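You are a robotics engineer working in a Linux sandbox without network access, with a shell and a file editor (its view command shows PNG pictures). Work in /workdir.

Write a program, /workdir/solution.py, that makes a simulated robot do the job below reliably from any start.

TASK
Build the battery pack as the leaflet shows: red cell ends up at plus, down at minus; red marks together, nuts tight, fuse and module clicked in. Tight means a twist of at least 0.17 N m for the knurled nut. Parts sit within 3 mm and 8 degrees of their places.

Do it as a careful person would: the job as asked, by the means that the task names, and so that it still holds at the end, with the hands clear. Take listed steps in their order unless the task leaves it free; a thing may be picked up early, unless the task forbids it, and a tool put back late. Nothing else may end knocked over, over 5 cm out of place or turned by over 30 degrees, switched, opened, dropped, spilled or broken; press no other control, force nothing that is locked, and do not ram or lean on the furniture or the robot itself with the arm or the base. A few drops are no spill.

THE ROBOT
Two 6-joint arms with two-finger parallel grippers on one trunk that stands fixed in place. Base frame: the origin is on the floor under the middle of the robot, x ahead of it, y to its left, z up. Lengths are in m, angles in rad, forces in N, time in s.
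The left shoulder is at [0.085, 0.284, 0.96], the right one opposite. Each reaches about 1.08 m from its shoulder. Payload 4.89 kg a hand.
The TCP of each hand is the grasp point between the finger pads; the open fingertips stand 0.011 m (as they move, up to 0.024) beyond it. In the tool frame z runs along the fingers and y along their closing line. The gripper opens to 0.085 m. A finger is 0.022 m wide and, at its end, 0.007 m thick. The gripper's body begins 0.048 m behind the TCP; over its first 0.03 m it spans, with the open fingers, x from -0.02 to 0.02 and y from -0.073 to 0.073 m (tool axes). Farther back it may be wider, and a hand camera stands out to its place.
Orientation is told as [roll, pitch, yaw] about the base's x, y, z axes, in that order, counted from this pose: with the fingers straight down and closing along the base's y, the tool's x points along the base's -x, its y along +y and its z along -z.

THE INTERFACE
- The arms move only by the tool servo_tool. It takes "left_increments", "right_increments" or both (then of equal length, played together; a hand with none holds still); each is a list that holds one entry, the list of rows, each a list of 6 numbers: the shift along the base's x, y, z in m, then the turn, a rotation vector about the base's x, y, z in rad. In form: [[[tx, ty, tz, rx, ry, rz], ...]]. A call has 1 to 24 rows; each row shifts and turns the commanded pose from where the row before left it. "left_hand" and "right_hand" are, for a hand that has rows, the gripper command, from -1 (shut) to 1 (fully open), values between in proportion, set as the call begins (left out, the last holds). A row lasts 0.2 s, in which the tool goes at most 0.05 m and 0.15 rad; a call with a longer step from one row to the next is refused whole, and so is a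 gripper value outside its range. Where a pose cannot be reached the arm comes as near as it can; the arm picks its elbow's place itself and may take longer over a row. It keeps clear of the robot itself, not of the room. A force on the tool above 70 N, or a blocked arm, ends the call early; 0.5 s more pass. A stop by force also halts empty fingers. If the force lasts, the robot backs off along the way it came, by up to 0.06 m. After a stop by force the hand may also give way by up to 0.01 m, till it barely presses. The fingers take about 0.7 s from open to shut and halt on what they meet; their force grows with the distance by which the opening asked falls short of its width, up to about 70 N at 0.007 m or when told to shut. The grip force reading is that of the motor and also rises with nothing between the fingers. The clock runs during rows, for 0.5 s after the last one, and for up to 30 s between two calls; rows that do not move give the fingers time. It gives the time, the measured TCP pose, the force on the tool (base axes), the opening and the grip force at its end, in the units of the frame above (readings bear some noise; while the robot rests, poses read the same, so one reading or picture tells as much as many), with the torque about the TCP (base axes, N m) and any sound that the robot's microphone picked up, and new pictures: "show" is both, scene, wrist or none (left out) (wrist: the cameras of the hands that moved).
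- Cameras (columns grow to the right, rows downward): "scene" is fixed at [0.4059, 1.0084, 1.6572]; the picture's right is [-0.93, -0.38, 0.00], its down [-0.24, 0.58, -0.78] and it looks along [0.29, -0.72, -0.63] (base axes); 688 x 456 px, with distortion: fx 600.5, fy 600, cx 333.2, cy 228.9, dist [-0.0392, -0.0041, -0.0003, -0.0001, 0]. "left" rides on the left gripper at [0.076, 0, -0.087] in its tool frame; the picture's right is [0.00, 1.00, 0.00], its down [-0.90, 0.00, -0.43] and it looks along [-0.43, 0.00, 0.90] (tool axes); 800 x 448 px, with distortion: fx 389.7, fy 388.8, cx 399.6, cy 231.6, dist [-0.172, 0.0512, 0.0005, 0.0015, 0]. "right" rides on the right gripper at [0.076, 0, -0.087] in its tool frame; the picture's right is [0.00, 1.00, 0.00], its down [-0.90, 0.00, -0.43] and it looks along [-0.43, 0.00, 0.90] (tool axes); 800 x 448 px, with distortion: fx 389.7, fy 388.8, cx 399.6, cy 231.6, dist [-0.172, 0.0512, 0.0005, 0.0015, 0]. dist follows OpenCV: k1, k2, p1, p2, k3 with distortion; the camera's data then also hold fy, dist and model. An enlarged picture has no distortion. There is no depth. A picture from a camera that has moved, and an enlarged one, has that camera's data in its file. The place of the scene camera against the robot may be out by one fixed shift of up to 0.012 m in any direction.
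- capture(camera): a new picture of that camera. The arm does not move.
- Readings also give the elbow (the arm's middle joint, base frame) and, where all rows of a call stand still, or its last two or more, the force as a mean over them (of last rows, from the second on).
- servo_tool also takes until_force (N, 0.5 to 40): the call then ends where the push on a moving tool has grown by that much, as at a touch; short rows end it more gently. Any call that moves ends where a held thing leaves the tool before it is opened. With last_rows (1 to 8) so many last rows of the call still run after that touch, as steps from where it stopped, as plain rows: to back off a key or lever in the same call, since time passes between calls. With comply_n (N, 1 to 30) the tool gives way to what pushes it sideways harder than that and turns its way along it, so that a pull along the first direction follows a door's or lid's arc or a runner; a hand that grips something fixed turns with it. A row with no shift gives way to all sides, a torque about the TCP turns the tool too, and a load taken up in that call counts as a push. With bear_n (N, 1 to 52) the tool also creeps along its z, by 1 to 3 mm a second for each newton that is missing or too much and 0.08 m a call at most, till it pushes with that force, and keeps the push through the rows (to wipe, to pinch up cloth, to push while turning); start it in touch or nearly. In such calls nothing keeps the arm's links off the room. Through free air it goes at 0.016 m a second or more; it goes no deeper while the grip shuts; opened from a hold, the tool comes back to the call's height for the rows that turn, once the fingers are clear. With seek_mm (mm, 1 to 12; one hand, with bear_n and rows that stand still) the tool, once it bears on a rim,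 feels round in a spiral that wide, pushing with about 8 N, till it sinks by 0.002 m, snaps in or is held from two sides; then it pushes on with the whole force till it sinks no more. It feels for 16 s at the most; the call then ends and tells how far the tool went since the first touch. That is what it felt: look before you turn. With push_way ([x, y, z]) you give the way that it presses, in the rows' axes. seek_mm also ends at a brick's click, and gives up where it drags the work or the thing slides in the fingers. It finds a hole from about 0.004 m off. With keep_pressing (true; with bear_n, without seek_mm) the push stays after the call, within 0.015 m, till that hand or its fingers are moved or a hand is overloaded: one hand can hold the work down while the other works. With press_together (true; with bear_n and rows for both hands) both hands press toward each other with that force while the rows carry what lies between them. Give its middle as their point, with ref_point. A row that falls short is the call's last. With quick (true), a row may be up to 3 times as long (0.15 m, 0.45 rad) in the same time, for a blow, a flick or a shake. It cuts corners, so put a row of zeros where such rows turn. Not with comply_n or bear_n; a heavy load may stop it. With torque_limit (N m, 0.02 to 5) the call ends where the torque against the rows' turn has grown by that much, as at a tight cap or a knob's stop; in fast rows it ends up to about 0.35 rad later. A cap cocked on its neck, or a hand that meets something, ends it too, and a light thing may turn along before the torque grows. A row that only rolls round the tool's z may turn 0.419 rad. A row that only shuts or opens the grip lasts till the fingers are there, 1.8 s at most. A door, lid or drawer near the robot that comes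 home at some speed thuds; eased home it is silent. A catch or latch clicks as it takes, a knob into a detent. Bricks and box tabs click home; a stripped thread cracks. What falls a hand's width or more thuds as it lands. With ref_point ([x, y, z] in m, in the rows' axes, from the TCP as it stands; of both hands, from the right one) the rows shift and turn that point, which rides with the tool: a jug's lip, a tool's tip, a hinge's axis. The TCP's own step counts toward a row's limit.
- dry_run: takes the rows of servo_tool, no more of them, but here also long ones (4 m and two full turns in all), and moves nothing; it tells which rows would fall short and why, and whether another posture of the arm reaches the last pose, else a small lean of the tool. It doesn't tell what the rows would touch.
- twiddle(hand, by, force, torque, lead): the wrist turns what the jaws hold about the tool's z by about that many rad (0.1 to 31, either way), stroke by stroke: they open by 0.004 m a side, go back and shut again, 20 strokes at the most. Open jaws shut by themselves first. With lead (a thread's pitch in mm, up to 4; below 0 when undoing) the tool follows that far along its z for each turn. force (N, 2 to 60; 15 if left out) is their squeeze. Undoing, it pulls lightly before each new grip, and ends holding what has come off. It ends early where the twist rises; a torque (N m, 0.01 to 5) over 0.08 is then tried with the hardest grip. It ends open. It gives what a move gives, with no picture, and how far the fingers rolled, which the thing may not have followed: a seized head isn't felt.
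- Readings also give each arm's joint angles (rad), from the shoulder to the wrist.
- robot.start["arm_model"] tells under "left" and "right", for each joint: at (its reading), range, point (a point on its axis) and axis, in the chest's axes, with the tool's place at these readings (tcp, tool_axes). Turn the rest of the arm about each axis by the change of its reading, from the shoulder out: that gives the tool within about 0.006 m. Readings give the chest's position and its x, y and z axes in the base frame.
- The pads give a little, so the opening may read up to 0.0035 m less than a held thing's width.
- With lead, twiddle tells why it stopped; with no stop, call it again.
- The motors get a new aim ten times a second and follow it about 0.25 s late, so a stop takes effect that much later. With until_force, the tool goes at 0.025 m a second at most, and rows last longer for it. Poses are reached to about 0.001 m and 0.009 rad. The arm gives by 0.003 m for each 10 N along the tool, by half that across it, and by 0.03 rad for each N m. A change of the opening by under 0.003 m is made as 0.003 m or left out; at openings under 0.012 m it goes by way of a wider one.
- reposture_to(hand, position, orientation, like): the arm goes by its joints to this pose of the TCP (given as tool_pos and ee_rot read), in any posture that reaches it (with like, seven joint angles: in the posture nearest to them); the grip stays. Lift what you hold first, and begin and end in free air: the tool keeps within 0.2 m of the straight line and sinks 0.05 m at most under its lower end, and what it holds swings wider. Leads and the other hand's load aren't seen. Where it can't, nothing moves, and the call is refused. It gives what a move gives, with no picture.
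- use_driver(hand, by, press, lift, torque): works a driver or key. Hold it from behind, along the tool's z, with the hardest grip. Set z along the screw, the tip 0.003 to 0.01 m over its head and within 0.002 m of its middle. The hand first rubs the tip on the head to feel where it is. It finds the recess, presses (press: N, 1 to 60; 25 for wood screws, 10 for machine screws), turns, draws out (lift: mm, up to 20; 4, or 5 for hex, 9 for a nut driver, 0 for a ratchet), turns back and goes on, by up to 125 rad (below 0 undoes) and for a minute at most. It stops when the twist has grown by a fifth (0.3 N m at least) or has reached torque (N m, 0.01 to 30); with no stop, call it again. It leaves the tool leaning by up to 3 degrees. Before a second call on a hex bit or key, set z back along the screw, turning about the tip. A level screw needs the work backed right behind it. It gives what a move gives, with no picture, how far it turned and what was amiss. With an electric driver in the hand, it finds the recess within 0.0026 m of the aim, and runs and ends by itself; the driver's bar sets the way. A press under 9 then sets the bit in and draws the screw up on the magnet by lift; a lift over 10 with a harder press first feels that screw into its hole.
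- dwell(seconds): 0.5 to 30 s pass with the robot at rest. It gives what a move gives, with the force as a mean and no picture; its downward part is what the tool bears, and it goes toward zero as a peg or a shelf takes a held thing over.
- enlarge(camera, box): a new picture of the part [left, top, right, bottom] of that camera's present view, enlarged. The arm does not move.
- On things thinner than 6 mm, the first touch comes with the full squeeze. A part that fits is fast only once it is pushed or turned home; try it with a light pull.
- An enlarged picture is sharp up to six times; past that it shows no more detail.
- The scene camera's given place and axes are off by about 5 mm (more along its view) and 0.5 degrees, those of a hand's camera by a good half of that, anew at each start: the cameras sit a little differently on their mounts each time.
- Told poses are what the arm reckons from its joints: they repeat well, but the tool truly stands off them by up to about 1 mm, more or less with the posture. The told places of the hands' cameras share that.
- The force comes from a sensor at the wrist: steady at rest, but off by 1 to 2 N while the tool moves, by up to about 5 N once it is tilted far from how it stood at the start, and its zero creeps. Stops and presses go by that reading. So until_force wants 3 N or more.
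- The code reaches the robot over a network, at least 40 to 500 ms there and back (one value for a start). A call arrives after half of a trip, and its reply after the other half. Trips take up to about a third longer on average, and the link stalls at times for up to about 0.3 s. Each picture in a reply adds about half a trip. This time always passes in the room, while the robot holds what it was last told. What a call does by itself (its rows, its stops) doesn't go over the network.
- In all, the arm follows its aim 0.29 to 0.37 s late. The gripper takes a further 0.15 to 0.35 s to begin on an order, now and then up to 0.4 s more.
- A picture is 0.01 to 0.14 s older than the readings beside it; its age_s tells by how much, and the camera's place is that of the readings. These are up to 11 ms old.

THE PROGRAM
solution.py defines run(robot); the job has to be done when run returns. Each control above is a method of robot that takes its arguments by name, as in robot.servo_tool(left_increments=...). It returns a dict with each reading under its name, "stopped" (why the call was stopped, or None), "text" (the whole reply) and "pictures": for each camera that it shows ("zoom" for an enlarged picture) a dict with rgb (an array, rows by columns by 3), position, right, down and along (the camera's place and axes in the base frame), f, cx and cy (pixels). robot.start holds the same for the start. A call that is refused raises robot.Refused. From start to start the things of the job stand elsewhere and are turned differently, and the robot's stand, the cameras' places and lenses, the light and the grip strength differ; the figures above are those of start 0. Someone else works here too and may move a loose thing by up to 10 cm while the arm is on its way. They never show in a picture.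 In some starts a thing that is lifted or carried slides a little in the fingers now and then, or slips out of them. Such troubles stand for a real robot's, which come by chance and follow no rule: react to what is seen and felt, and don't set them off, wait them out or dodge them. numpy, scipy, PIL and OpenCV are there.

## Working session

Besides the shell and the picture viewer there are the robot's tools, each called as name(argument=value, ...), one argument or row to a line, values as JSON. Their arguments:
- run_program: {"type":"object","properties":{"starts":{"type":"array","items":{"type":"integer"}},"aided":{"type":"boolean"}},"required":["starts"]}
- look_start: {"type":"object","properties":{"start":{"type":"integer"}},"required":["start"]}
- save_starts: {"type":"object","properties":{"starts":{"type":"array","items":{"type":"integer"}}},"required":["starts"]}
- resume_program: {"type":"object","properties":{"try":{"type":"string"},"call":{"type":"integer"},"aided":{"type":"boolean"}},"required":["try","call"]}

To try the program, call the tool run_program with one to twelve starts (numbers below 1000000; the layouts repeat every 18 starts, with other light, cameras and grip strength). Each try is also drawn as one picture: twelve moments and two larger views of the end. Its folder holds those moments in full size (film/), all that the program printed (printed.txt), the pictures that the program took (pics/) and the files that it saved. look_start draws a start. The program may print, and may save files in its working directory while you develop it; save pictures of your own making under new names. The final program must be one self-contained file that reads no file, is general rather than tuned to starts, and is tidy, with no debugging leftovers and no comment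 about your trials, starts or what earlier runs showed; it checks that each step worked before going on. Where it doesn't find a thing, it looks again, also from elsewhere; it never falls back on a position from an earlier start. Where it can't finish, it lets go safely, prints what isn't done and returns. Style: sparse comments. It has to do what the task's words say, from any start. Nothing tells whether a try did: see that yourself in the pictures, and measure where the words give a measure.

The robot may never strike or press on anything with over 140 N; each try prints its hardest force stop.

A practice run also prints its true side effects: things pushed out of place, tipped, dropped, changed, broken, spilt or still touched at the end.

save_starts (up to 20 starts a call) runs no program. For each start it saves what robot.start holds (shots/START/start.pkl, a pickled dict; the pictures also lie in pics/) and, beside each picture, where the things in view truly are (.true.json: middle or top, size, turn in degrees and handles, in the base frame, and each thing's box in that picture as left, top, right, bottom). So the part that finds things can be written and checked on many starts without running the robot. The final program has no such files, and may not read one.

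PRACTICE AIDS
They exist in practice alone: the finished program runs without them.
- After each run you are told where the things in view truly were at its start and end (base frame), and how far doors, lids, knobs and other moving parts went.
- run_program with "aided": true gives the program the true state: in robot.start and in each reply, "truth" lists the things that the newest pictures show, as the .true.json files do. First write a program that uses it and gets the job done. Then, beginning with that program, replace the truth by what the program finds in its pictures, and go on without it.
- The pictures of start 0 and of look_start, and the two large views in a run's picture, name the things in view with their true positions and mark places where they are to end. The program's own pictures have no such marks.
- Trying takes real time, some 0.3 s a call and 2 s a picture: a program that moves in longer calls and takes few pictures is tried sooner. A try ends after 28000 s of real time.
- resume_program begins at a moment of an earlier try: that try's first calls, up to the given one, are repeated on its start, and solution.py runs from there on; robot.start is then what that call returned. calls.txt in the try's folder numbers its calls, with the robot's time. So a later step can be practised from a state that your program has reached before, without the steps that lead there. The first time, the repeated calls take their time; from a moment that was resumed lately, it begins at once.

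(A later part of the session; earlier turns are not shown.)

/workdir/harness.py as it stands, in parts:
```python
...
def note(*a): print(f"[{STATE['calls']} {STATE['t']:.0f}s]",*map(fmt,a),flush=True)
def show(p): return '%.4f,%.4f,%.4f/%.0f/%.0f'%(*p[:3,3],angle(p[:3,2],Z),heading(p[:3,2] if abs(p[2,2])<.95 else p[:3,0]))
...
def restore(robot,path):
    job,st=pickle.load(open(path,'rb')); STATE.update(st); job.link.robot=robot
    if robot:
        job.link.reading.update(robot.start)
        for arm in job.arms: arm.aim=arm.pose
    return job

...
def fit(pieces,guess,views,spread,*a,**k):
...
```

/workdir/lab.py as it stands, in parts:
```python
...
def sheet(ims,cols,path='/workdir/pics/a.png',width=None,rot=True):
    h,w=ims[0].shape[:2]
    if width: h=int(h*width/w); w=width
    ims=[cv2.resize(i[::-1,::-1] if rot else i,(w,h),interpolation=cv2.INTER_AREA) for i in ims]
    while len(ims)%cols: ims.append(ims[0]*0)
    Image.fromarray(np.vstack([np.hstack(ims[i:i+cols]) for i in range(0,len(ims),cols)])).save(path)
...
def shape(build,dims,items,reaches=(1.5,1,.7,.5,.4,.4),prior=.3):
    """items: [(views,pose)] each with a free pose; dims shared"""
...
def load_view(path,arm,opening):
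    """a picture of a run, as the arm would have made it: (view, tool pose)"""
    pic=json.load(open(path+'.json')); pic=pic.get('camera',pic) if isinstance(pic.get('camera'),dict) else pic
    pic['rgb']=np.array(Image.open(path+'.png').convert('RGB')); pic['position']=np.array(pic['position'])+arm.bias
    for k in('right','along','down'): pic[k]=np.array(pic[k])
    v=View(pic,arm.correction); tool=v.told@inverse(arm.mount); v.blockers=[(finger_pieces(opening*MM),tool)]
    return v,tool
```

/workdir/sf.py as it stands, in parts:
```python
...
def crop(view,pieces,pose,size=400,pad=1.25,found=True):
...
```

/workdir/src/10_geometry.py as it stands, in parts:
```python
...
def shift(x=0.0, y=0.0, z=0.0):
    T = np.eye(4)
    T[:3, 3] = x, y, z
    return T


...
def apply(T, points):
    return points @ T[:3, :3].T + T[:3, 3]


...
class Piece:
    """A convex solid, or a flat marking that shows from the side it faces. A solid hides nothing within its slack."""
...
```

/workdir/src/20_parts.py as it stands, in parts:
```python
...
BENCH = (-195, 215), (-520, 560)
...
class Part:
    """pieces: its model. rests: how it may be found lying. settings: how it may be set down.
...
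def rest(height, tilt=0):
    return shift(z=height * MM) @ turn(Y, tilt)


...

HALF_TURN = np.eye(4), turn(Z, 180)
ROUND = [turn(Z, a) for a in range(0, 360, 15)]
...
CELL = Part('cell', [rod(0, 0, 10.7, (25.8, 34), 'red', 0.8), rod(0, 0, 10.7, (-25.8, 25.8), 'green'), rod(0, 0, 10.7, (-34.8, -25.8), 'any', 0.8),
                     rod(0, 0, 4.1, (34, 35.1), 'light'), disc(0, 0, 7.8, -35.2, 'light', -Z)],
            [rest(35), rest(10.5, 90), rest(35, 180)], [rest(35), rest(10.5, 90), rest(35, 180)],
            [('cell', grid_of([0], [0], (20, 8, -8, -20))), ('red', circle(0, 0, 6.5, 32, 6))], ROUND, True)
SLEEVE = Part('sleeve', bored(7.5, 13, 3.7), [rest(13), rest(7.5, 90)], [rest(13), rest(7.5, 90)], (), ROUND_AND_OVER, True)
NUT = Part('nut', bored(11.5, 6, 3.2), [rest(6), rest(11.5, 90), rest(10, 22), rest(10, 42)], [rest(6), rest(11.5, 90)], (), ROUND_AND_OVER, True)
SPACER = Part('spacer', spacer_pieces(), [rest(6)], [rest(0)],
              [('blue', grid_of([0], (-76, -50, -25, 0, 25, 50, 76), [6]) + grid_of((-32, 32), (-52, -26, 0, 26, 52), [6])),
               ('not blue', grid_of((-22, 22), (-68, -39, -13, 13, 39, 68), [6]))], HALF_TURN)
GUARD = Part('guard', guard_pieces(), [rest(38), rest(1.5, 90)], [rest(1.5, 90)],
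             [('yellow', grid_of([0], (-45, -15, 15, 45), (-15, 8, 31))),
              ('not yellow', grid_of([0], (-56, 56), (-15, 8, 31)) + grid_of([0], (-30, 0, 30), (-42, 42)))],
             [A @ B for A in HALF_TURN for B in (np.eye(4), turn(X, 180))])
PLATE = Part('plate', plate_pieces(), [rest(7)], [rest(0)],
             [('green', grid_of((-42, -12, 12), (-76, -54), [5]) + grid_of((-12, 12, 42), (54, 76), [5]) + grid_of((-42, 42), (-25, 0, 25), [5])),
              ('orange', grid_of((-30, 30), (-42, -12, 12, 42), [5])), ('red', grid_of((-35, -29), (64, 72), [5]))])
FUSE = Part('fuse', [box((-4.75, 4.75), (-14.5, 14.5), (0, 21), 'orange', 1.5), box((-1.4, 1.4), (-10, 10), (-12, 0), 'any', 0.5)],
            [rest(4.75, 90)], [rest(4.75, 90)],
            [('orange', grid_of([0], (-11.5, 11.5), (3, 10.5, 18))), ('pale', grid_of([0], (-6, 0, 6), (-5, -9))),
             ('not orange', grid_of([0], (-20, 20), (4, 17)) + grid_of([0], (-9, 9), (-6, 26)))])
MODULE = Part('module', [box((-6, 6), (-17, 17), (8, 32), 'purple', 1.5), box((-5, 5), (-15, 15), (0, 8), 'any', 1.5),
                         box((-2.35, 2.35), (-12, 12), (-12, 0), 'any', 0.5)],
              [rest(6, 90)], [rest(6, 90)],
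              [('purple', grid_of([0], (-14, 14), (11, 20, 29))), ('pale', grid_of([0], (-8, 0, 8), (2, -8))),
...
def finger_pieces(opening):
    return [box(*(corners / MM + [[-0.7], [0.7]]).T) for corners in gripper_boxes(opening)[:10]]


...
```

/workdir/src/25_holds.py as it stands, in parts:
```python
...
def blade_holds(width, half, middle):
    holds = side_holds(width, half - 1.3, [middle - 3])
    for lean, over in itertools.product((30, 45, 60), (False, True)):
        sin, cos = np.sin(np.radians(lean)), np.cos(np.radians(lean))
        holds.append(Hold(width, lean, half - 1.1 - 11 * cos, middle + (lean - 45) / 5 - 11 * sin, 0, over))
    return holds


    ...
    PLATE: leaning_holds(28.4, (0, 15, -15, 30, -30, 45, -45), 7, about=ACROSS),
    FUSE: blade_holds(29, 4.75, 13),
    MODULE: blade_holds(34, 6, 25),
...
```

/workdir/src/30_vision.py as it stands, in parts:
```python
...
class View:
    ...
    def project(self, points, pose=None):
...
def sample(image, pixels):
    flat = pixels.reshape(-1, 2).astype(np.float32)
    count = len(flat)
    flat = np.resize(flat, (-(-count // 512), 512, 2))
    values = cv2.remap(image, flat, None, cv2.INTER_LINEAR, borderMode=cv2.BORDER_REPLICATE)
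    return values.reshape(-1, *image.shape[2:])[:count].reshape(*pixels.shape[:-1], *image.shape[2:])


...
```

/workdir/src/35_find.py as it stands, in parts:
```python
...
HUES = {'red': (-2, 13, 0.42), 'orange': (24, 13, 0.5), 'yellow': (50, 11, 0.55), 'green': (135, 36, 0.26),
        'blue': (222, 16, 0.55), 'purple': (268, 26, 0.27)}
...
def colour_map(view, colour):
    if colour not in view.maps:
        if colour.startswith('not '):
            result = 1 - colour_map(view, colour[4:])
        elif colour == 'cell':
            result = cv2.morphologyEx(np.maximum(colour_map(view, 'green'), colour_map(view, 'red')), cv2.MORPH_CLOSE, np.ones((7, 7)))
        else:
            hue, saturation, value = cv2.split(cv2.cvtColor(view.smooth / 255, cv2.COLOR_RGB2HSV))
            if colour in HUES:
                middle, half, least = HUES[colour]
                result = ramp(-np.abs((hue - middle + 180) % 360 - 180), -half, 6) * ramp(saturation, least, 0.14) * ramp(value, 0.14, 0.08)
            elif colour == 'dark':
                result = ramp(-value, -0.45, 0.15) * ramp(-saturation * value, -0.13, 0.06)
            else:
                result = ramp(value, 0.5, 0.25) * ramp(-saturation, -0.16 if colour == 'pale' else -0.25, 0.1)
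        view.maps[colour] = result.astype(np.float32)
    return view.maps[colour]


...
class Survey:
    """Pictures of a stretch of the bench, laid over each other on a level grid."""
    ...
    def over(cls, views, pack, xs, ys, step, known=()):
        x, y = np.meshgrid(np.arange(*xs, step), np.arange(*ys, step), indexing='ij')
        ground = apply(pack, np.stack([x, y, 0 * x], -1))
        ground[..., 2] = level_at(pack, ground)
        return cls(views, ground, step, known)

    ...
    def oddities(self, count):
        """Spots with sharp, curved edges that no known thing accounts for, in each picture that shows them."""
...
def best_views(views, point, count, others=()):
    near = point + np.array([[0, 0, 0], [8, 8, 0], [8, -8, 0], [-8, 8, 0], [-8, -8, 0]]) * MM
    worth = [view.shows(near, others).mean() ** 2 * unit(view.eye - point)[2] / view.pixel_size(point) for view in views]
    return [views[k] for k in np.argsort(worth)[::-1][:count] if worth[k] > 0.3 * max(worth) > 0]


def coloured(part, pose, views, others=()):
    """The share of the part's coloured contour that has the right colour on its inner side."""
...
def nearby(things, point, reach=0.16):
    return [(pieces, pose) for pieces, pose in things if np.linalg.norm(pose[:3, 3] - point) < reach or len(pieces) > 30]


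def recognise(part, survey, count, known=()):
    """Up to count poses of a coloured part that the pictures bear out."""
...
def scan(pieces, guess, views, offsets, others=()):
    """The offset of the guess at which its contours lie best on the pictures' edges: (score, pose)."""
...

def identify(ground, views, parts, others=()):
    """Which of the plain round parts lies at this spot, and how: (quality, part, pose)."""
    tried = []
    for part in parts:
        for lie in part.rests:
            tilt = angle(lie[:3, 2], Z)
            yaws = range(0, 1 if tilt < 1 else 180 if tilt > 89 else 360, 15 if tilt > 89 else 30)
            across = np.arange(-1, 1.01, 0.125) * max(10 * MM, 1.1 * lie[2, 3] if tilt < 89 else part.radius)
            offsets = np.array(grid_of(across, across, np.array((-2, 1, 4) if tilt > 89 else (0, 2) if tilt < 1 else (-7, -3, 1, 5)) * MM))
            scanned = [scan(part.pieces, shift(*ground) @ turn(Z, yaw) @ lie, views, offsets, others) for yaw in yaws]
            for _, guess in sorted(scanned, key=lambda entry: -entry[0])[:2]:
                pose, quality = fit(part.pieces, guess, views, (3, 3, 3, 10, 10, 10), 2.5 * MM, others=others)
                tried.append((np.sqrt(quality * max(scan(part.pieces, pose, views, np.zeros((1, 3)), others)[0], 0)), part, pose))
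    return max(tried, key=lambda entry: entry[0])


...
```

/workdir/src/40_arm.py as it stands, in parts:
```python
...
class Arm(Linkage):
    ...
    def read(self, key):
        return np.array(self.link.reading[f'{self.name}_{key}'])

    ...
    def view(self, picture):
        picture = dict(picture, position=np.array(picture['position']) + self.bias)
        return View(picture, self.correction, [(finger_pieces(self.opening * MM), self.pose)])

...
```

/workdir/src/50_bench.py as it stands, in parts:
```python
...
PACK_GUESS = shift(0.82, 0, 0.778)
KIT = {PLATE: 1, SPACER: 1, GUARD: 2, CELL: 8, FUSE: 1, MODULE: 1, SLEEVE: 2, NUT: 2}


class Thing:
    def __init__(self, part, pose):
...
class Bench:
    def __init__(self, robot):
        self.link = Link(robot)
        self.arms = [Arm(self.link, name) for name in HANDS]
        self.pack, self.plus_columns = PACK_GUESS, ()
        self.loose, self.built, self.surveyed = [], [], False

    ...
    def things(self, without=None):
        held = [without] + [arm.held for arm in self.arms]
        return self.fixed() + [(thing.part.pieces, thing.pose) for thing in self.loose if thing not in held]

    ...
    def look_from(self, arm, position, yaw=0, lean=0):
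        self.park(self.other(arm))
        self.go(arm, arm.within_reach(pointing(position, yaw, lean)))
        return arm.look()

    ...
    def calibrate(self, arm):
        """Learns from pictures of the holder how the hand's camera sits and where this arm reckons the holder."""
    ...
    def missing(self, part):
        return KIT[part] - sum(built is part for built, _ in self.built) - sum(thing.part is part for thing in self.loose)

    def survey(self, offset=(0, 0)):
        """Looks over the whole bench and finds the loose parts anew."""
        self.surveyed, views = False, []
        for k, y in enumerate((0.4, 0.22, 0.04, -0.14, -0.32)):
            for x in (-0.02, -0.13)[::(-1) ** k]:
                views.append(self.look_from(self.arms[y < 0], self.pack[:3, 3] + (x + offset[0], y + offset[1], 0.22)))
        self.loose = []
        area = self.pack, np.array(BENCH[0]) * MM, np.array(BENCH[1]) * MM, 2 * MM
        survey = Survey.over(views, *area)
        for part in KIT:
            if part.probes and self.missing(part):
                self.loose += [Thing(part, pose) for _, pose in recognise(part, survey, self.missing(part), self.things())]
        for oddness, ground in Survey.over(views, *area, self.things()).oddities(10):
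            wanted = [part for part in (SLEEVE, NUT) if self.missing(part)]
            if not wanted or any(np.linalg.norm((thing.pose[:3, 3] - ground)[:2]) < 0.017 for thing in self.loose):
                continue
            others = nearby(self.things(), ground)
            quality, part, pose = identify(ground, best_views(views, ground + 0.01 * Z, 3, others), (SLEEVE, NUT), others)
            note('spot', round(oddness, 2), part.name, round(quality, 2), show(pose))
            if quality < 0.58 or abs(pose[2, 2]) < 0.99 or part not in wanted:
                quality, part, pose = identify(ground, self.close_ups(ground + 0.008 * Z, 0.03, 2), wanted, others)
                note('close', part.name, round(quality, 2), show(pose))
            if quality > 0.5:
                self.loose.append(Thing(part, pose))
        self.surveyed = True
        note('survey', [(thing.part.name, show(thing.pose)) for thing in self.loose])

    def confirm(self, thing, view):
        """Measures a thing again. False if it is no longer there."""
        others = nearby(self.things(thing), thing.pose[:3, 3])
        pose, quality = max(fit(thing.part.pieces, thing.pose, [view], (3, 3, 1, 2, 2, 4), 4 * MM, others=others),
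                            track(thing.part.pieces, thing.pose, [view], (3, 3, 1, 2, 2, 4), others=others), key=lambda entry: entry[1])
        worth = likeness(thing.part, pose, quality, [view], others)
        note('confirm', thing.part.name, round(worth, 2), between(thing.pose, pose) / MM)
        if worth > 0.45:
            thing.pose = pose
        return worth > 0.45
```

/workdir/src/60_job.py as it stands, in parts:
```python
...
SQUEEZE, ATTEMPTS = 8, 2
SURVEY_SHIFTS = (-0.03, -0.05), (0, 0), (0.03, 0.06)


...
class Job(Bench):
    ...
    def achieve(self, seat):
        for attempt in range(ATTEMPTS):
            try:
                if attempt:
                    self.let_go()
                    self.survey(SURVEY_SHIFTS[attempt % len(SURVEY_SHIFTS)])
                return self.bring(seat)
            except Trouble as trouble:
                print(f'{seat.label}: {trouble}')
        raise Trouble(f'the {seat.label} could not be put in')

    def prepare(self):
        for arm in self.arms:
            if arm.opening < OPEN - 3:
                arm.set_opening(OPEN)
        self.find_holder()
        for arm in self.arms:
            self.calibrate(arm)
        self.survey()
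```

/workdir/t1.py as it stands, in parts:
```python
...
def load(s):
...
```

View /workdir/pics/a.png

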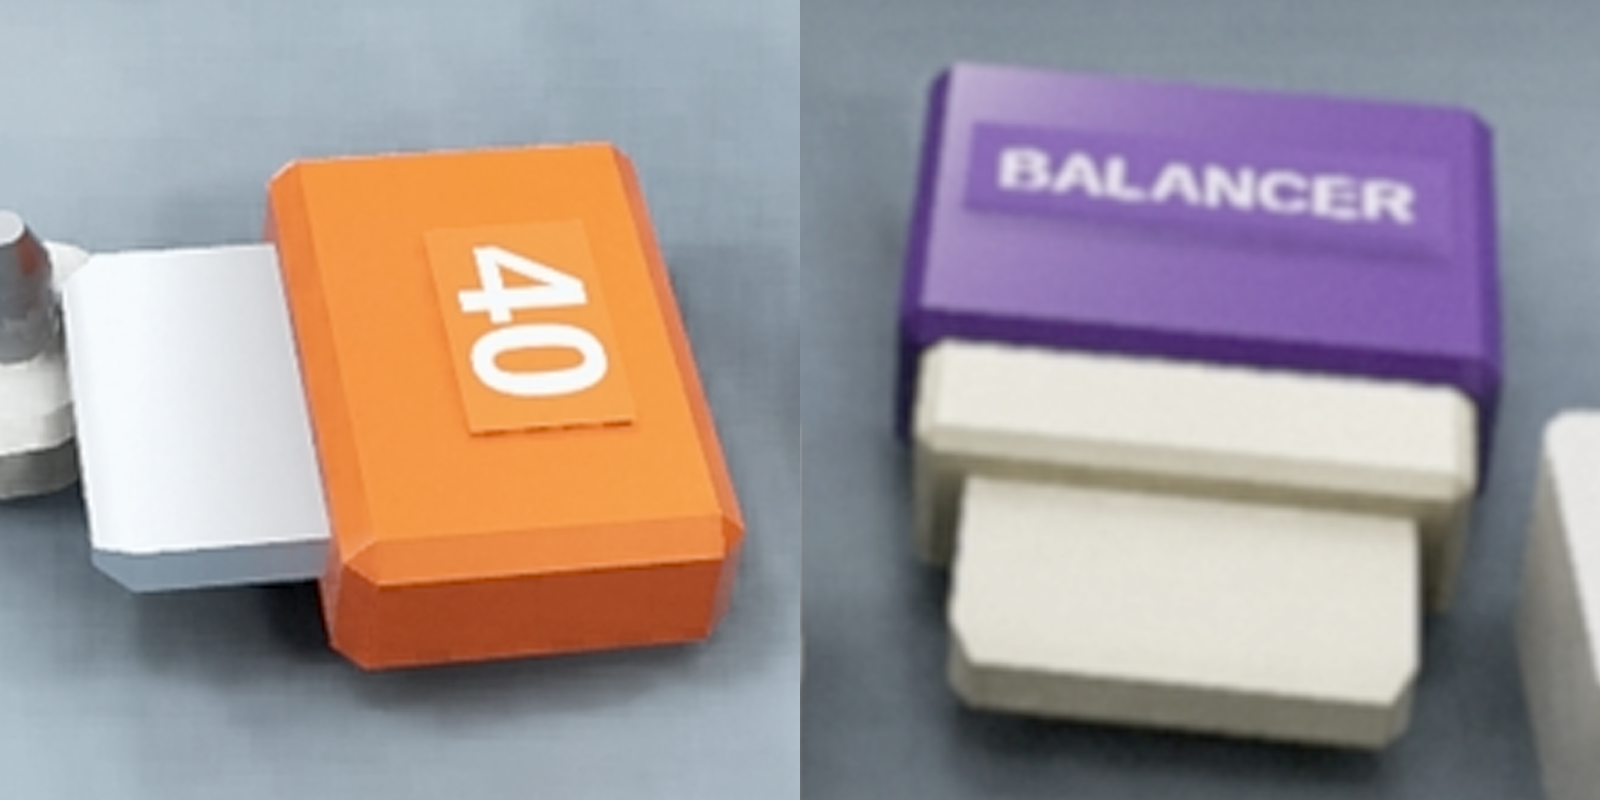

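```bash
cd /workdir && cat > t15.py <<'E'
from lab import *
from sf import crop
import inspect
np.set_printoptions(precision=1)
B=pickle.load(open('/tmp/blades.pkl','rb')); d=pickle.load(open('runs/005_start1/out.pkl','rb'))
def blade(t,w,l,c=1.5): return Piece([(x,s*y,z) for x in (-t,t) for s in (1,-1) for y,z in ((w,0),(w,c-l),(w-c,-l))],'any')
def fuse(w=14.5,h=20.5,bw=10,bl=12):
    return [box((-5,5),(-w,w),(0,h),'orange',1.8),blade(1.5,bw,bl)]
def module(w=17,z0=7.5,z1=31,cw=15,bw=12,bl=12):
    return [box((-6,6),(-w,w),(z0,z1),'purple',1.8),box((-6,6),(-cw,cw),(0,z0),'any',1.0),blade(2,bw,bl)]
ims=[]
for name,b in(('fuse',fuse),('module',module)):
    dims={k:v.default for k,v in inspect.signature(b).parameters.items()}
    vs=[v[0] for v,p in B[name]]
    p,q=fit(b(**dims),B[name][0][1],vs,(3,3,3,5,5,5),3*MM); print(q,show(p))
    dims,poses=shape(b,dims,[(vs,p)],reaches=(1.5,1,.7,.5,.4),prior=.3)
    print(fit(b(**dims),poses[0],vs,(1,1,1,1,1,1),1*MM)[1],show(poses[0]))
    ims+=[crop(v,b(**dims),poses[0]) for v in vs][-4:]
sheet(ims,4)
E
python3 t15.py
```

```text
0.9562841653823853 0.7586,0.2967,0.7568/91/-170
median 0.055 {'w': 14.53, 'h': 21.04, 'bw': 10.05, 'bl': 11.95} [array([  0.1,   0. ,  -0.1,   3.8, -85.5,  -0.3])]
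0.989130437374115 0.7587,0.2967,0.7567/96/-170
0.9052176475524902 0.6652,-0.0326,0.7559/89/-7
median 0.07 {'w': 16.99, 'z0': 7.33, 'z1': 31.39, 'cw': 15.01, 'bw': 12.16, 'bl': 12.71} [array([-0.1, -0. ,  0.4, -0.6, 14.3,  0.1])]
0.929898202419281 0.6651,-0.0326,0.7563/90/-7
```

View /workdir/pics/a.png

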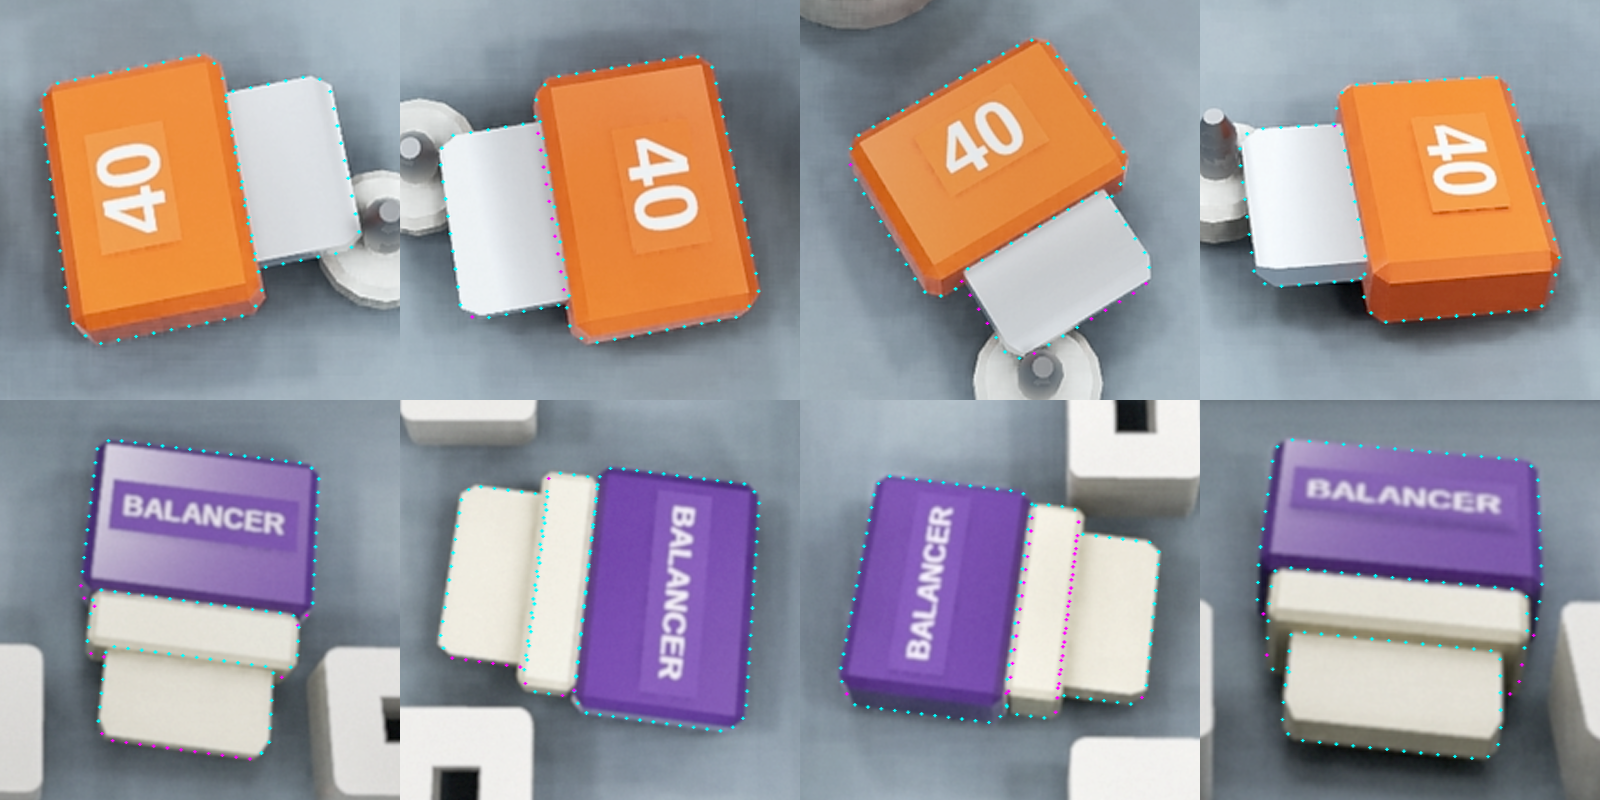

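```bash
cd /workdir && python3 - <<'E'
import re
p='src/20_parts.py'; s=open(p).read()
s=s.replace("""FUSE = Part('fuse', [box((-4.75, 4.75), (-14.5, 14.5), (0, 21), 'orange', 1.5), box((-1.4, 1.4), (-10, 10), (-12, 0), 'any', 0.5)],
            [rest(4.75, 90)], [rest(4.75, 90)],""","""FUSE = Part('fuse', [box((-5, 5), (-14.5, 14.5), (0, 21), 'orange', 1.8), blade(1.5, 10)], [rest(5, 90)], [rest(5, 90)],""")
s=s.replace("""MODULE = Part('module', [box((-6, 6), (-17, 17), (8, 32), 'purple', 1.5), box((-5, 5), (-15, 15), (0, 8), 'any', 1.5),
                         box((-2.35, 2.35), (-12, 12), (-12, 0), 'any', 0.5)],
""","""MODULE = Part('module', [box((-6, 6), (-17, 17), (8, 32), 'purple', 1.8), box((-6, 6), (-15, 15), (0, 8), 'any', 1), blade(2, 12)],
""")
s=s.replace("""HALF_TURN = np.eye(4)""","""def blade(thick, wide):
    return Piece([(x, side * y, z) for x in (-thick, thick) for side in (1, -1) for y, z in ((wide, 0), (wide, -10.5), (wide - 1.5, -12))], 'any')


HALF_TURN = np.eye(4)""")
open(p,'w').write(s)
p='src/25_holds.py'; s=open(p).read()
s=s.replace("blade_holds(29, 4.75, 13)","blade_holds(29, 5, 13)")
open(p,'w').write(s)
E
cat t3.py t7.py; ls runs/015_start9 runs/015_start9/pics | head -60; grep -n "survey\|spot\|close" runs/015_start9/printed.txt | head -30 | cut -c1-400
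```

```text
from t1 import *
import os
def prepared(s):
    o=load(s); pack=o['pack']
    fn=f'/tmp/known{s}.pkl'
    parts={p.name:p for p in (PLATE,SPACER,GUARD,CELL,FUSE,MODULE)}
    if not os.path.exists(fn):
        known=[(HOLDER.pieces,pack)]; L=[]
        S=Survey.over(o['views'],pack,np.array(BENCH[0])*MM,np.array(BENCH[1])*MM,2*MM)
        for part,n in ((PLATE,1),(SPACER,1),(GUARD,2),(CELL,8),(FUSE,1),(MODULE,1)):
            r=recognise(part,S,n,known); known+=[(part.pieces,p) for w,p in r]; L+=[(part.name,p) for w,p in r]
        pickle.dump(L,open(fn,'wb'))
    o['known']=[(HOLDER.pieces,pack)]+[(parts[n].pieces,p) for n,p in pickle.load(open(fn,'rb'))]
    return o
if __name__=='__main__':
  ims=[]
  for s in map(int,sys.argv[1:]):
    o=prepared(s); pack=o['pack']
    S=Survey.over(o['views'],pack,np.array(BENCH[0])*MM,np.array(BENCH[1])*MM,2*MM,o['known']+[(FITTINGS.pieces,pack)])
    tot=0;w=0
    for view,px,wt in S.sights(6*MM):
        tot=tot+sample(view.smooth,px)*wt[...,None]; w=w+wt
    im=(tot/(w[...,None]+1e-6)).astype(np.uint8)
    im=cv2.resize(im,None,fx=2,fy=2,interpolation=cv2.INTER_CUBIC)
    def px(g):
        l=apply(inverse(pack),g)/MM; return int(l[1]-BENCH[1][0]),int(l[0]-BENCH[0][0])
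    for k,(wv,g) in enumerate(S.oddities(9)): cv2.circle(im,px(g),16,(255,0,0) if k<4 else (255,160,0),1)
    for t in o['truth']:
        if NAMES.get(t['name']) in (NUT,SLEEVE): cv2.circle(im,px(np.array(t['centre'])),20,(0,255,0),1)
    ims.append(im)
  sheet(ims,1)
from t3 import *
import lab
for s in map(int,sys.argv[1:]):
    o=prepared(s); pack=o['pack']; t=time.time()
    known=o['known']+[(FITTINGS.pieces,pack)]
    S=Survey.over(o['views'],pack,np.array(BENCH[0])*MM,np.array(BENCH[1])*MM,2*MM,known)
    tr=[t for t in o['truth'] if NAMES.get(t['name']) in (NUT,SLEEVE)]
    for w,g in S.oddities(5):
        others=nearby(known,g); t=time.time()
        q,part,pose=identify(g,best_views(o['views'],g+Z*.01,3,others),(NUT,SLEEVE),others)
        x=min(tr,key=lambda x:np.linalg.norm(x['centre']-g))
        rival=[(round(a,2),b.name,round(angle(c[:3,2],Z))) for a,b,c in lab.DEBUG if b is not part or 20<angle(c[:3,2],pose[:3,2])<160][0]
        print(f'{s} {w:.2f} q {q:.2f}',part.name,round(angle(pose[:3,2],Z)),'|',x['name'][-6:],x['tilt'],((pose[:3,3]-x['centre'])*1000).round(0),'rival',*rival,round(time.time()-t,1))
runs/015_start9:
calls.txt
ck123.pkl
ck72.pkl
film
film.png
fits
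pics
printed.txt
solution.py

runs/015_start9/pics:
000_left.json
000_left.png
000_right.json
000_right.png
000_scene.json
000_scene.png
004_left.json
004_left.png
006_left.json
006_left.png
009_left.json
009_left.png
011_left.json
011_left.png
014_left.json
014_left.png
016_left.json
016_left.png
021_left.json
021_left.png
025_right.json
025_right.png
028_right.json
028_right.png
030_right.json
030_right.png
033_right.json
033_right.png
035_right.json
035_right.png
040_right.json
040_right.png
044_left.json
044_left.png
047_left.json
047_left.png
049_left.json
049_left.png
052_left.json
052_left.png
054_left.json
054_left.png
056_left.json
056_left.png
061_right.json
061_right.png
063_right.json
063_right.png
3:[52 100s] spot 2.52 sleeve 0.55 0.7846,-0.1927,0.7642/1/0
4:[56 114s] close sleeve 0.67 0.7844,-0.1923,0.7645/1/-0
5:[56 114s] spot 2.49 sleeve 0.56 0.7843,-0.3286,0.7645/0/-0
6:[60 123s] close sleeve 0.67 0.7844,-0.3286,0.7643/1/0
7:[60 123s] spot 2.35 sleeve 0.68 0.6967,0.3363,0.7624/1/0
8:[64 133s] close nut 0.38 0.6958,0.3367,0.7645/23/121
9:[64 133s] spot 2.26 sleeve 0.61 0.8070,0.2763,0.7629/1/-0
10:[68 141s] close nut 0.34 0.8058,0.2757,0.7646/90/60
11:[68 141s] spot 2.14 nut 0.76 0.6067,0.2369,0.7554/1/0
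12:[68 141s] spot 2.04 nut 0.47 0.7620,-0.2493,0.7558/2/-0
13:[72 150s] close nut 0.52 0.7614,-0.2716,0.7563/22/-61
14:[72 150s] survey ((plate 0.6674,-0.2607,0.7571/0/0) (guard 0.8604,-0.1955,0.7865/1/-180) (guard 0.8609,-0.3251,0.7865/1/-0) (cell 0.7017,0.0844,0.7840/0/0) (cell 0.6177,0.0275,0.7837/0/0) (cell 0.6493,0.1800,0.7846/0/0) (cell 0.7096,0.2895,0.7843/0/0) (cell 0.7091,0.1796,0.7848/0/0) (cell 0.6497,0.2896,0.7843/0/0) (cell 0.6495,0.2349,0.7845/0/0) (cell 0.7097,0.2344,0.7846/0/0) (fuse 0.6868,-0.1
18:[77 164s] closed 15.10 58.2 [ 0.5 -0.8  3.4]
20:[102 203s] spot 2.35 sleeve 0.70 0.6966,0.3364,0.7626/1/-0
21:[102 203s] spot 2.27 sleeve 0.65 0.8063,0.2763,0.7637/0/-0
22:[102 203s] spot 2.16 nut 0.78 0.6067,0.2370,0.7555/2/-0
23:[102 203s] spot 2.01 nut 0.75 0.7783,0.3453,0.7555/2/-0
24:[102 203s] survey ((plate 0.6675,-0.2603,0.7565/0/0) (guard 0.8604,-0.3250,0.7864/1/-0) (guard 0.8616,-0.1965,0.7857/1/179) (cell 0.7014,0.0846,0.7840/0/0) (cell 0.6175,0.0276,0.7842/0/0) (cell 0.7096,0.2897,0.7846/0/0) (cell 0.6493,0.1801,0.7847/0/0) (cell 0.6495,0.2352,0.7845/0/0) (cell 0.7087,0.1795,0.7847/0/0) (cell 0.6495,0.2898,0.7843/0/0) (cell 0.7098,0.2344,0.7846/0/0) (fuse 0.6867,-0.1
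27:[107 222s] closed 14.40 48.0 [-0.2  0.   0.4]
41:[128 266s] closed 14.90 48.9 [-0.3  0.6  1.2]
45:[161 319s] spot 2.21 sleeve 0.61 0.8310,0.2494,0.7632/1/0
46:[161 319s] spot 2.15 nut 0.79 0.6065,0.2368,0.7556/1/0
47:[161 319s] spot 1.99 nut 0.47 0.8025,-0.1567,0.7648/21/-64
48:[165 334s] close nut 0.48 0.8012,-0.1555,0.7647/23/-58
49:[165 334s] spot 1.99 nut 0.39 0.8428,-0.1748,0.7609/41/150
50:[169 342s] close nut 0.34 0.8402,-0.1707,0.7645/23/-151
51:[169 342s] spot 1.96 nut 0.76 0.7785,0.3452,0.7554/2/-0
52:[169 342s] survey ((plate 0.6675,-0.2604,0.7565/0/0) (guard 0.8610,-0.3250,0.7860/1/180) (guard 0.8608,-0.1971,0.7872/1/0) (cell 0.7014,0.0848,0.7842/0/0) (cell 0.6174,0.0278,0.7840/0/0) (cell 0.7096,0.2896,0.7845/0/0) (cell 0.6493,0.1801,0.7848/0/0) (cell 0.6496,0.2898,0.7846/0/0) (cell 0.6494,0.2345,0.7847/0/0) (cell 0.7088,0.1797,0.7849/0/0) (cell 0.7097,0.2344,0.7848/0/0) (fuse 0.6867,-0.12
55:[174 356s] closed 14.90 48.7 [0.2 0.4 1.3]
```

```bash
cd /workdir && sed -n 1,60p t1.py; cat > t17.py <<'E'
from t1 import *
job=restore(None,'runs/015_start9/ck72.pkl')
fs=sorted(glob.glob('runs/015_start9/pics/0[23456]*_[lr]*.png'))
print([f[-13:] for f in fs])
E
python3 t17.py; sed -n 20,56p runs/015_start9/calls.txt | cut -c1-80
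```

```text
from lab import *
NAMES={'battery cell':CELL,'nylon sleeve':SLEEVE,'knurled nut':NUT,'cell spacer':SPACER,'contact plate':PLATE,'side guard':GUARD}
def T(pr): 
    M=np.eye(4); M[:3,3]=pr[0]; M[:3,:3]=pr[1]; return M
FING=finger_pieces(0.085)
def load(s):
    o=pickle.load(open(f'runs/006_start{s}/out.pkl','rb')); corr={}; packs={}
    for h in HANDS:
        vs=[View(p,blockers=[(FING,T(pr))]) for hh,p,pr in o['cal'] if hh==h]
        corr[h],packs[h],q=calibrate(vs,shift(*o['H']))
        print(s,h,'cal',between(np.eye(4),corr[h])*1000,'H',between(shift(*o['H']),packs[h])*1000,round(q,2))
    o['views']=[View(p,corr[h],[(FING,T(pr))]) for h,p,pr in o['survey']]
    o['pack']=packs['left']
    return o
if __name__=='__main__':
  for s in map(int,sys.argv[1:]):
    t=time.time(); o=load(s); pack=o['pack']; t1=time.time()
    known=[(HOLDER.pieces,pack)]
    S=Survey.over(o['views'],pack,np.array(BENCH[0])*MM,np.array(BENCH[1])*MM,2*MM)
    def err(part,pose):
        c=[np.array(t['centre']) for t in o['truth'] if NAMES.get(t['name']) is part]
        return min((np.linalg.norm((x-pose[:3,3])[:2]) for x in c),default=0)*1000
    for part,n in ((HOLDER,1),(PLATE,1),(SPACER,1),(GUARD,2),(CELL,8),(FUSE,1),(MODULE,1)):
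        r=recognise(part,S,n+1,known if part is not HOLDER else [])
        print('  ',part.name,len(r),' '.join(f'{w:.2f}/{err(part,p):.1f}mm/{angle(p[:3,2],Z):.0f}' for w,p in r))
        if part is not HOLDER: known+=[(part.pieces,p) for w,p in r[:n]]
    t2=time.time()
    S=Survey.over(o['views'],pack,np.array(BENCH[0])*MM,np.array(BENCH[1])*MM,2*MM,known+[(FITTINGS.pieces,pack)])
    tr=[np.array(t['centre']) for t in o['truth'] if NAMES.get(t['name']) in (NUT,SLEEVE)]
    print('   odd',' '.join(f'{w:.2f}/{min(np.linalg.norm((x-g)[:2]) for x in tr)*1000:.0f}' for w,g in S.oddities(9)),'time',round(t1-t,1),round(t2-t1,1),round(time.time()-t2,1))
['/021_left.png', '025_right.png', '028_right.png', '030_right.png', '033_right.png', '035_right.png', '040_right.png', '/044_left.png', '/047_left.png', '/049_left.png', '/052_left.png', '/054_left.png', '/056_left.png', '061_right.png', '063_right.png', '065_right.png', '068_right.png']
20 43.7 s servo_tool
21 44.0 s capture
22 47.9 s servo_tool
23 48.2 s capture
24 51.2 s servo_tool
25 51.5 s capture
26 56.0 s servo_tool
27 56.3 s capture
28 62.3 s servo_tool
29 63.7 s servo_tool
30 64.0 s capture
31 70.1 s servo_tool
32 73.0 s servo_tool
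33 73.2 s capture
34 75.3 s servo_tool
35 75.6 s capture
36 78.0 s servo_tool
37 78.3 s capture
38 80.3 s servo_tool
39 80.6 s capture
40 83.0 s servo_tool
41 83.3 s capture
42 85.3 s servo_tool
43 85.7 s capture
44 89.9 s servo_tool
45 93.0 s servo_tool
46 93.3 s capture
47 95.3 s servo_tool
48 95.6 s capture
49 97.8 s servo_tool
50 98.1 s capture
51 100.1 s servo_tool
52 100.4 s capture
53 109.3 s servo_tool
54 109.7 s enlarge
55 114.3 s servo_tool
56 114.6 s enlarge
```

```bash
cd /workdir && mkdir -p data && cat > mkdata.py <<'E'
from lab import *
def T(pr): 
    M=np.eye(4); M[:3,3]=pr[0]; M[:3,:3]=pr[1]; return M
FING=finger_pieces(0.085)
def truth(s):
    out=[]
    for f in glob.glob(f'shots/{s%18}/pics/*.true.json'):
        d=json.load(open(f)); out+=d if isinstance(d,list) else d['things']
    return out
for s in (0,2,3,5,6,8,12,13,16,17):
    o=pickle.load(open(f'runs/006_start{s}/out.pkl','rb')); corr={}; packs={}
    for h in HANDS:
        vs=[View(p,blockers=[(FING,T(pr))]) for hh,p,pr in o['cal'] if hh==h]
        corr[h],packs[h],q=calibrate(vs,shift(*o['H']),0.085)
    bias={h:packs['left'][:3,3]-packs[h][:3,3] for h in HANDS}
    views=[View(dict(p,position=np.array(p['position'])+bias[h]),corr[h],[(FING,shift(*bias[h])@T(pr))]) for h,p,pr in o['survey']]
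    pickle.dump((views,packs['left'],o['truth']),open(f'data/s{s}.pkl','wb'))
for s,run in ((9,'015_start9'),(4,'015_start4')):
    ck=sorted(glob.glob(f'runs/{run}/ck*.pkl'),key=lambda f:int(f.split('ck')[-1][:-4]))[0]
    job=restore(None,ck); fs=[]
    for f in sorted(glob.glob(f'runs/{run}/pics/*.png')):
        if 'zoom' in f: break
        fs.append(f)
    print(fs[-10:])
    views=[load_view(f[:-4],job.arms['right' in f],85)[0] for f in fs[-10:]]
    pickle.dump((views,job.pack,truth(s)),open(f'data/s{s}.pkl','wb'))
print(o['truth'][0],truth(9)[0])
E
python3 mkdata.py
```

```text
['runs/015_start9/pics/044_left.png', 'runs/015_start9/pics/047_left.png', 'runs/015_start9/pics/049_left.png', 'runs/015_start9/pics/052_left.png', 'runs/015_start9/pics/054_left.png', 'runs/015_start9/pics/056_left.png', 'runs/015_start9/pics/061_right.png', 'runs/015_start9/pics/063_right.png', 'runs/015_start9/pics/065_right.png', 'runs/015_start9/pics/068_right.png']
['runs/015_start4/pics/047_left.png', 'runs/015_start4/pics/049_left.png', 'runs/015_start4/pics/051_left.png', 'runs/015_start4/pics/054_left.png', 'runs/015_start4/pics/058_right.png', 'runs/015_start4/pics/060_right.png', 'runs/015_start4/pics/062_right.png', 'runs/015_start4/pics/065_right.png', 'runs/015_start4/pics/068_left.png', 'runs/015_start4/pics/075_left.png']
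{'name': 'battery cell', 'centre': [0.657, 0.288, 0.785], 'size': [0.021, 0.021, 0.07], 'yaw': -55.0, 'tilt': 0, 'foot_top_z': [0.75, 0.82]} {'name': 'battery cell', 'centre': [0.65, 0.29, 0.785], 'size': [0.021, 0.021, 0.07], 'yaw': -115.0, 'tilt': 0, 'foot_top_z': [0.75, 0.82], 'box': [200, 161, 212, 187]}
```

```bash
cd /workdir && python3 - <<'E'
p='src/50_bench.py'; s=open(p).read()
a=s.index("    def survey(self, offset"); b=s.index("    def confirm(")
s=s[:a]+'''    def find_coloured(self, views):
        survey = Survey.over(views, self.pack, *AREA)
        for part in KIT:
            if part.probes and self.missing(part):
                self.loose += [Thing(part, pose) for _, pose in recognise(part, survey, self.missing(part), self.things())]

    def find_plain(self, views):
        """Finds the sleeves and nuts; a closer look settles those that are doubtful or do not lie flat."""
        def open_spot(ground):
            return (any(self.missing(part) for part in PLAIN)
                    and all(np.linalg.norm((thing.pose[:3, 3] - ground)[:2]) > 0.014 for thing in self.loose))

        doubtful = []
        for _, ground in Survey.over(views, self.pack, *AREA, self.things()).oddities(10):
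            if open_spot(ground):
                others = nearby(self.things(), ground)
                quality, part, pose = identify(ground, best_views(views, ground + 0.01 * Z, 3, others), others)
                note('spot', part.name, round(quality, 2), show(pose))
                if quality > 0.6 and abs(pose[2, 2]) > 0.99 and self.missing(part):
                    self.loose.append(Thing(part, pose))
                elif quality > 0.3:
                    doubtful.append((quality, ground))
        for _, ground in sorted(doubtful, key=lambda entry: -entry[0])[:5]:
            if open_spot(ground):
                quality, part, pose = identify(ground, self.close_ups(ground + 0.008 * Z, 0.03, 2), nearby(self.things(), ground))
                note('close', part.name, round(quality, 2), show(pose))
                if quality > 0.55 and self.missing(part):
                    self.loose.append(Thing(part, pose))

    def survey(self):
        """Looks over the whole bench and finds the loose parts anew; from other stands too while any is missing."""
        self.surveyed, views = False, []
        for _ in range(2):
            dx, dy = SURVEY_SHIFTS[self.sweeps % len(SURVEY_SHIFTS)]
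            self.sweeps += 1
            for k, y in enumerate((0.4, 0.22, 0.04, -0.14, -0.32)):
                for x in (-0.02, -0.13)[::(-1) ** k]:
                    views.append(self.look_from(self.arms[y < 0], self.pack[:3, 3] + (x + dx, y + dy, 0.22)))
            self.loose = []
            self.find_coloured(views)
            self.find_plain(views)
            note('survey', [(thing.part.name, show(thing.pose)) for thing in self.loose])
            if not any(self.missing(part) for part in KIT):
                break
        self.surveyed = True

'''+s[b:]
s=s.replace("self.loose, self.built, self.surveyed = [], [], False","self.loose, self.built, self.surveyed, self.sweeps = [], [], False, 0")
s=s.replace("SLEEVE: 2, NUT: 2}\n","SLEEVE: 2, NUT: 2}\nAREA = np.array(BENCH[0]) * MM, np.array(BENCH[1]) * MM, 2 * MM\nSURVEY_SHIFTS = (0, 0), (0.03, 0.06), (-0.03, -0.05)\n")
open(p,'w').write(s)
p='src/60_job.py'; s=open(p).read()
s=s.replace("SURVEY_SHIFTS = (-0.03, -0.05), (0, 0), (0.03, 0.06)\n","").replace("self.survey(SURVEY_SHIFTS[attempt % len(SURVEY_SHIFTS)])","self.survey()")
open(p,'w').write(s)
p='src/35_find.py'; s=open(p).read()
s=s.replace('''def identify(ground, views, parts, others=()):
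    """Which of the plain round parts lies at this spot, and how: (quality, part, pose)."""
    tried = []
    for part in parts:''','''def colourless(part, pose, views):
    points = apply(pose, part.cloud)
    return 1 - np.mean([sample(colour_map(view, 'any colour'), view.project(points)).mean() for view in views])


def identify(ground, views, others=()):
    """Which of the plain round parts lies at this spot, and how: (quality, part, pose)."""
    tried = [(0.0, NUT, shift(*ground))]
    for part in PLAIN if views else ():''')
s=s.replace('''                tried.append((np.sqrt(quality * max(scan(part.pieces, pose, views, np.zeros((1, 3)), others)[0], 0)), part, pose))''','''                edges = max(scan(part.pieces, pose, views, np.zeros((1, 3)), others)[0], 0)
                tried.append((np.sqrt(quality * edges) * min(1.4 * colourless(part, pose, views), 1), part, pose))''')
s=s.replace('''        elif colour == 'cell':''','''        elif colour == 'any colour':
            result = np.max([colour_map(view, hue) for hue in HUES], 0)
        elif colour == 'cell':''')
open(p,'w').write(s)
p='src/20_parts.py'; s=open(p).read()
s=s.rstrip('\n')+"\nPLAIN = SLEEVE, NUT\n"
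open(p,'w').write(s)
E
sed -i "s/    print(fs\[-10:\])/    fs=fs[:-2] if s==4 else fs/; s/^for s in (0,2,3,5,6,8,12,13,16,17):/for s in ():/; /^print(o/d" mkdata.py && python3 mkdata.py
cat > tsurvey.py <<'E'
"""offline survey test on data/s*.pkl"""
from lab import *
import harness
NAMES={'battery cell':CELL,'nylon sleeve':SLEEVE,'knurled nut':NUT,'cell spacer':SPACER,'contact plate':PLATE,'side guard':GUARD}
class B(Bench):
    def __init__(s,pack): s.pack=pack; s.arms=[]; s.loose=[]; s.built=[]
    def close_ups(s,*a): return []
log=[]
harness.note=lambda *a: log.append(a) if a[0]=='spot' else None
_rec=harness.recognise
def rec(part,*a):
    r=_rec(part,*a); W[part.name]=min([w for w,_ in r],default=0); return r
harness.recognise=rec
for s in sys.argv[1:]:
    views,pack,truth=pickle.load(open(f'data/s{s}.pkl','rb')); b=B(pack); t=time.time(); W={}; log.clear()
    b.find_coloured(views); t1=time.time(); b.find_plain(views)
    def err(th):
        c=[np.array(t['centre']) for t in truth if NAMES.get(t['name']) is th.part]
        return min((np.linalg.norm((x-th.pose[:3,3])[:2]) for x in c),default=0)*1000
    print(s,'missing',[p.name for p in KIT for _ in range(b.missing(p))],'worst',{k:round(float(w),2) for k,w in W.items()},'off',[(th.part.name,round(err(th))) for th in b.loose if err(th)>3],
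          'spots',' '.join(f'{a[1][0]}{a[2]:.2f}/{a[3].split("/")[1]}' for a in log),f'{t1-t:.0f}+{time.time()-t1:.0f}s',flush=True)
E
(python3 tsurvey.py 0 2 3 4 5 6 > /tmp/a.txt 2>&1 &  python3 tsurvey.py 8 9 12 13 16 17 > /tmp/b.txt 2>&1; wait); cat /tmp/a.txt /tmp/b.txt
```

```text
0 missing ['nut'] worst {'plate': 0.95, 'spacer': 0.83, 'guard': 0.75, 'cell': 0.73, 'fuse': 0.91, 'module': 0.87} off [] spots s0.74/0 s0.73/0 n0.82/1 n0.53/43 n0.45/90 s0.50/89 n0.42/89 s0.43/90 s0.37/90 s0.47/89 5+6s
2 missing [] worst {'plate': 0.94, 'spacer': 0.87, 'guard': 0.75, 'cell': 0.71, 'fuse': 0.9, 'module': 0.91} off [] spots s0.70/0 n0.80/1 s0.62/1 n0.76/1 4+3s
3 missing ['nut'] worst {'plate': 0.96, 'spacer': 0.84, 'guard': 0.75, 'cell': 0.7, 'fuse': 0.77, 'module': 0.65} off [] spots s0.69/0 n0.80/1 s0.76/0 n0.57/91 n0.64/89 s0.12/89 n0.42/89 s0.43/90 s0.54/89 s0.49/89 5+6s
4 missing [] worst {'plate': 0.91, 'spacer': 0.69, 'guard': 0.79, 'cell': 0.68, 'fuse': 0.86, 'module': 0.88} off [] spots s0.76/0 s0.78/1 n0.81/1 n0.79/2 4+3s
5 missing ['nut'] worst {'plate': 0.92, 'spacer': 0.82, 'guard': 0.74, 'cell': 0.47, 'fuse': 0.8, 'module': 0.88} off [] spots n0.81/2 s0.64/0 s0.62/0 n0.63/45 n0.46/87 s0.43/90 s0.47/90 s0.45/90 s0.42/90 n0.26/90 4+6s
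6 missing ['nut'] worst {'plate': 0.93, 'spacer': 0.73, 'guard': 0.76, 'cell': 0.51, 'fuse': 0.87, 'module': 0.84} off [('cell', 4)] spots s0.70/0 s0.67/1 n0.83/1 s0.44/90 n0.79/20 n0.46/88 s0.49/90 s0.50/90 s0.49/91 s0.48/90 4+6s
8 missing ['sleeve'] worst {'plate': 0.91, 'spacer': 0.74, 'guard': 0.7, 'cell': 0.58, 'fuse': 0.88, 'module': 0.73} off [] spots s0.63/1 n0.72/1 n0.75/1 s0.60/89 s0.61/90 n0.40/91 n0.32/90 s0.48/90 n0.40/90 s0.40/90 5+6s
9 missing [] worst {'plate': 0.94, 'spacer': 0.73, 'guard': 0.72, 'cell': 0.7, 'fuse': 0.91, 'module': 0.84} off [] spots s0.68/1 s0.61/1 n0.76/1 n0.73/1 4+3s
12 missing [] worst {'plate': 0.91, 'spacer': 0.67, 'guard': 0.7, 'cell': 0.75, 'fuse': 0.9, 'module': 0.9} off [] spots s0.64/0 s0.68/1 n0.84/1 n0.80/2 4+3s
13 missing ['sleeve'] worst {'plate': 0.9, 'spacer': 0.79, 'guard': 0.74, 'cell': 0.69, 'fuse': 0.95, 'module': 0.9} off [] spots s0.72/1 n0.81/1 n0.81/2 s0.87/90 n0.31/91 n0.34/89 s0.39/90 s0.38/90 s0.40/90 n0.34/89 4+6s
16 missing ['nut'] worst {'plate': 0.97, 'spacer': 0.78, 'guard': 0.74, 'cell': 0.5, 'fuse': 0.66, 'module': 0.82} off [('cell', 6)] spots s0.70/1 n0.76/1 s0.72/0 n0.68/23 n0.40/89 n0.53/87 s0.48/90 s0.36/90 n0.32/43 s0.45/90 4+6s
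17 missing ['nut'] worst {'plate': 0.95, 'spacer': 0.86, 'guard': 0.66, 'cell': 0.76, 'fuse': 0.88, 'module': 0.83} off [] spots s0.74/1 s0.61/1 n0.77/0 n0.49/89 s0.48/90 s0.51/89 n0.33/90 n0.37/89 s0.44/90 s0.20/90 4+5s
```

```bash
cd /workdir && cat > t18.py <<'E'
from lab import *
from sf import crop
ims=[]
for s in (5,6,16,8):
    views,pack,truth=pickle.load(open(f'data/s{s}.pkl','rb'))
    known=[(HOLDER.pieces,pack),(FITTINGS.pieces,pack)]
    r=recognise(CELL,Survey.over(views,pack,*AREA),8,known); w,p=r[-1]
    t=min((t for t in truth if 'cell' in t['name']),key=lambda t:np.linalg.norm(t['centre']-p[:3,3]))
    vs=best_views(views,p[:3,3],3,known)
    print(s,[round(float(x),2) for x,_ in r],show(p),t['centre'],t['tilt'],t['yaw'],coloured(CELL,p,vs))
    ims+=[crop(v,CELL.pieces,p) for v in (vs*2)[:2]]
sheet(ims,4)
E
python3 t18.py
```

```text
5 [0.86, 0.85, 0.85, 0.84, 0.81, 0.79, 0.79, 0.47] 0.6829,0.3468,0.7766/1/-0 [0.681, 0.347, 0.785] 0 86.0 0.49542937
6 [0.87, 0.82, 0.82, 0.79, 0.78, 0.74, 0.74, 0.51] 0.6547,0.4854,0.7506/90/81 [0.659, 0.485, 0.75] 90 0.0 0.68266547
16 [0.85, 0.84, 0.82, 0.8, 0.78, 0.75, 0.75, 0.5] 0.7545,0.4960,0.7520/90/82 [0.76, 0.494, 0.75] 90 1.0 0.71126854
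8 [0.75, 0.71, 0.69, 0.67, 0.66, 0.66, 0.66, 0.58] 0.7111,0.2344,0.7840/1/0 [0.71, 0.235, 0.785] 0 -65.0 0.67169267
```

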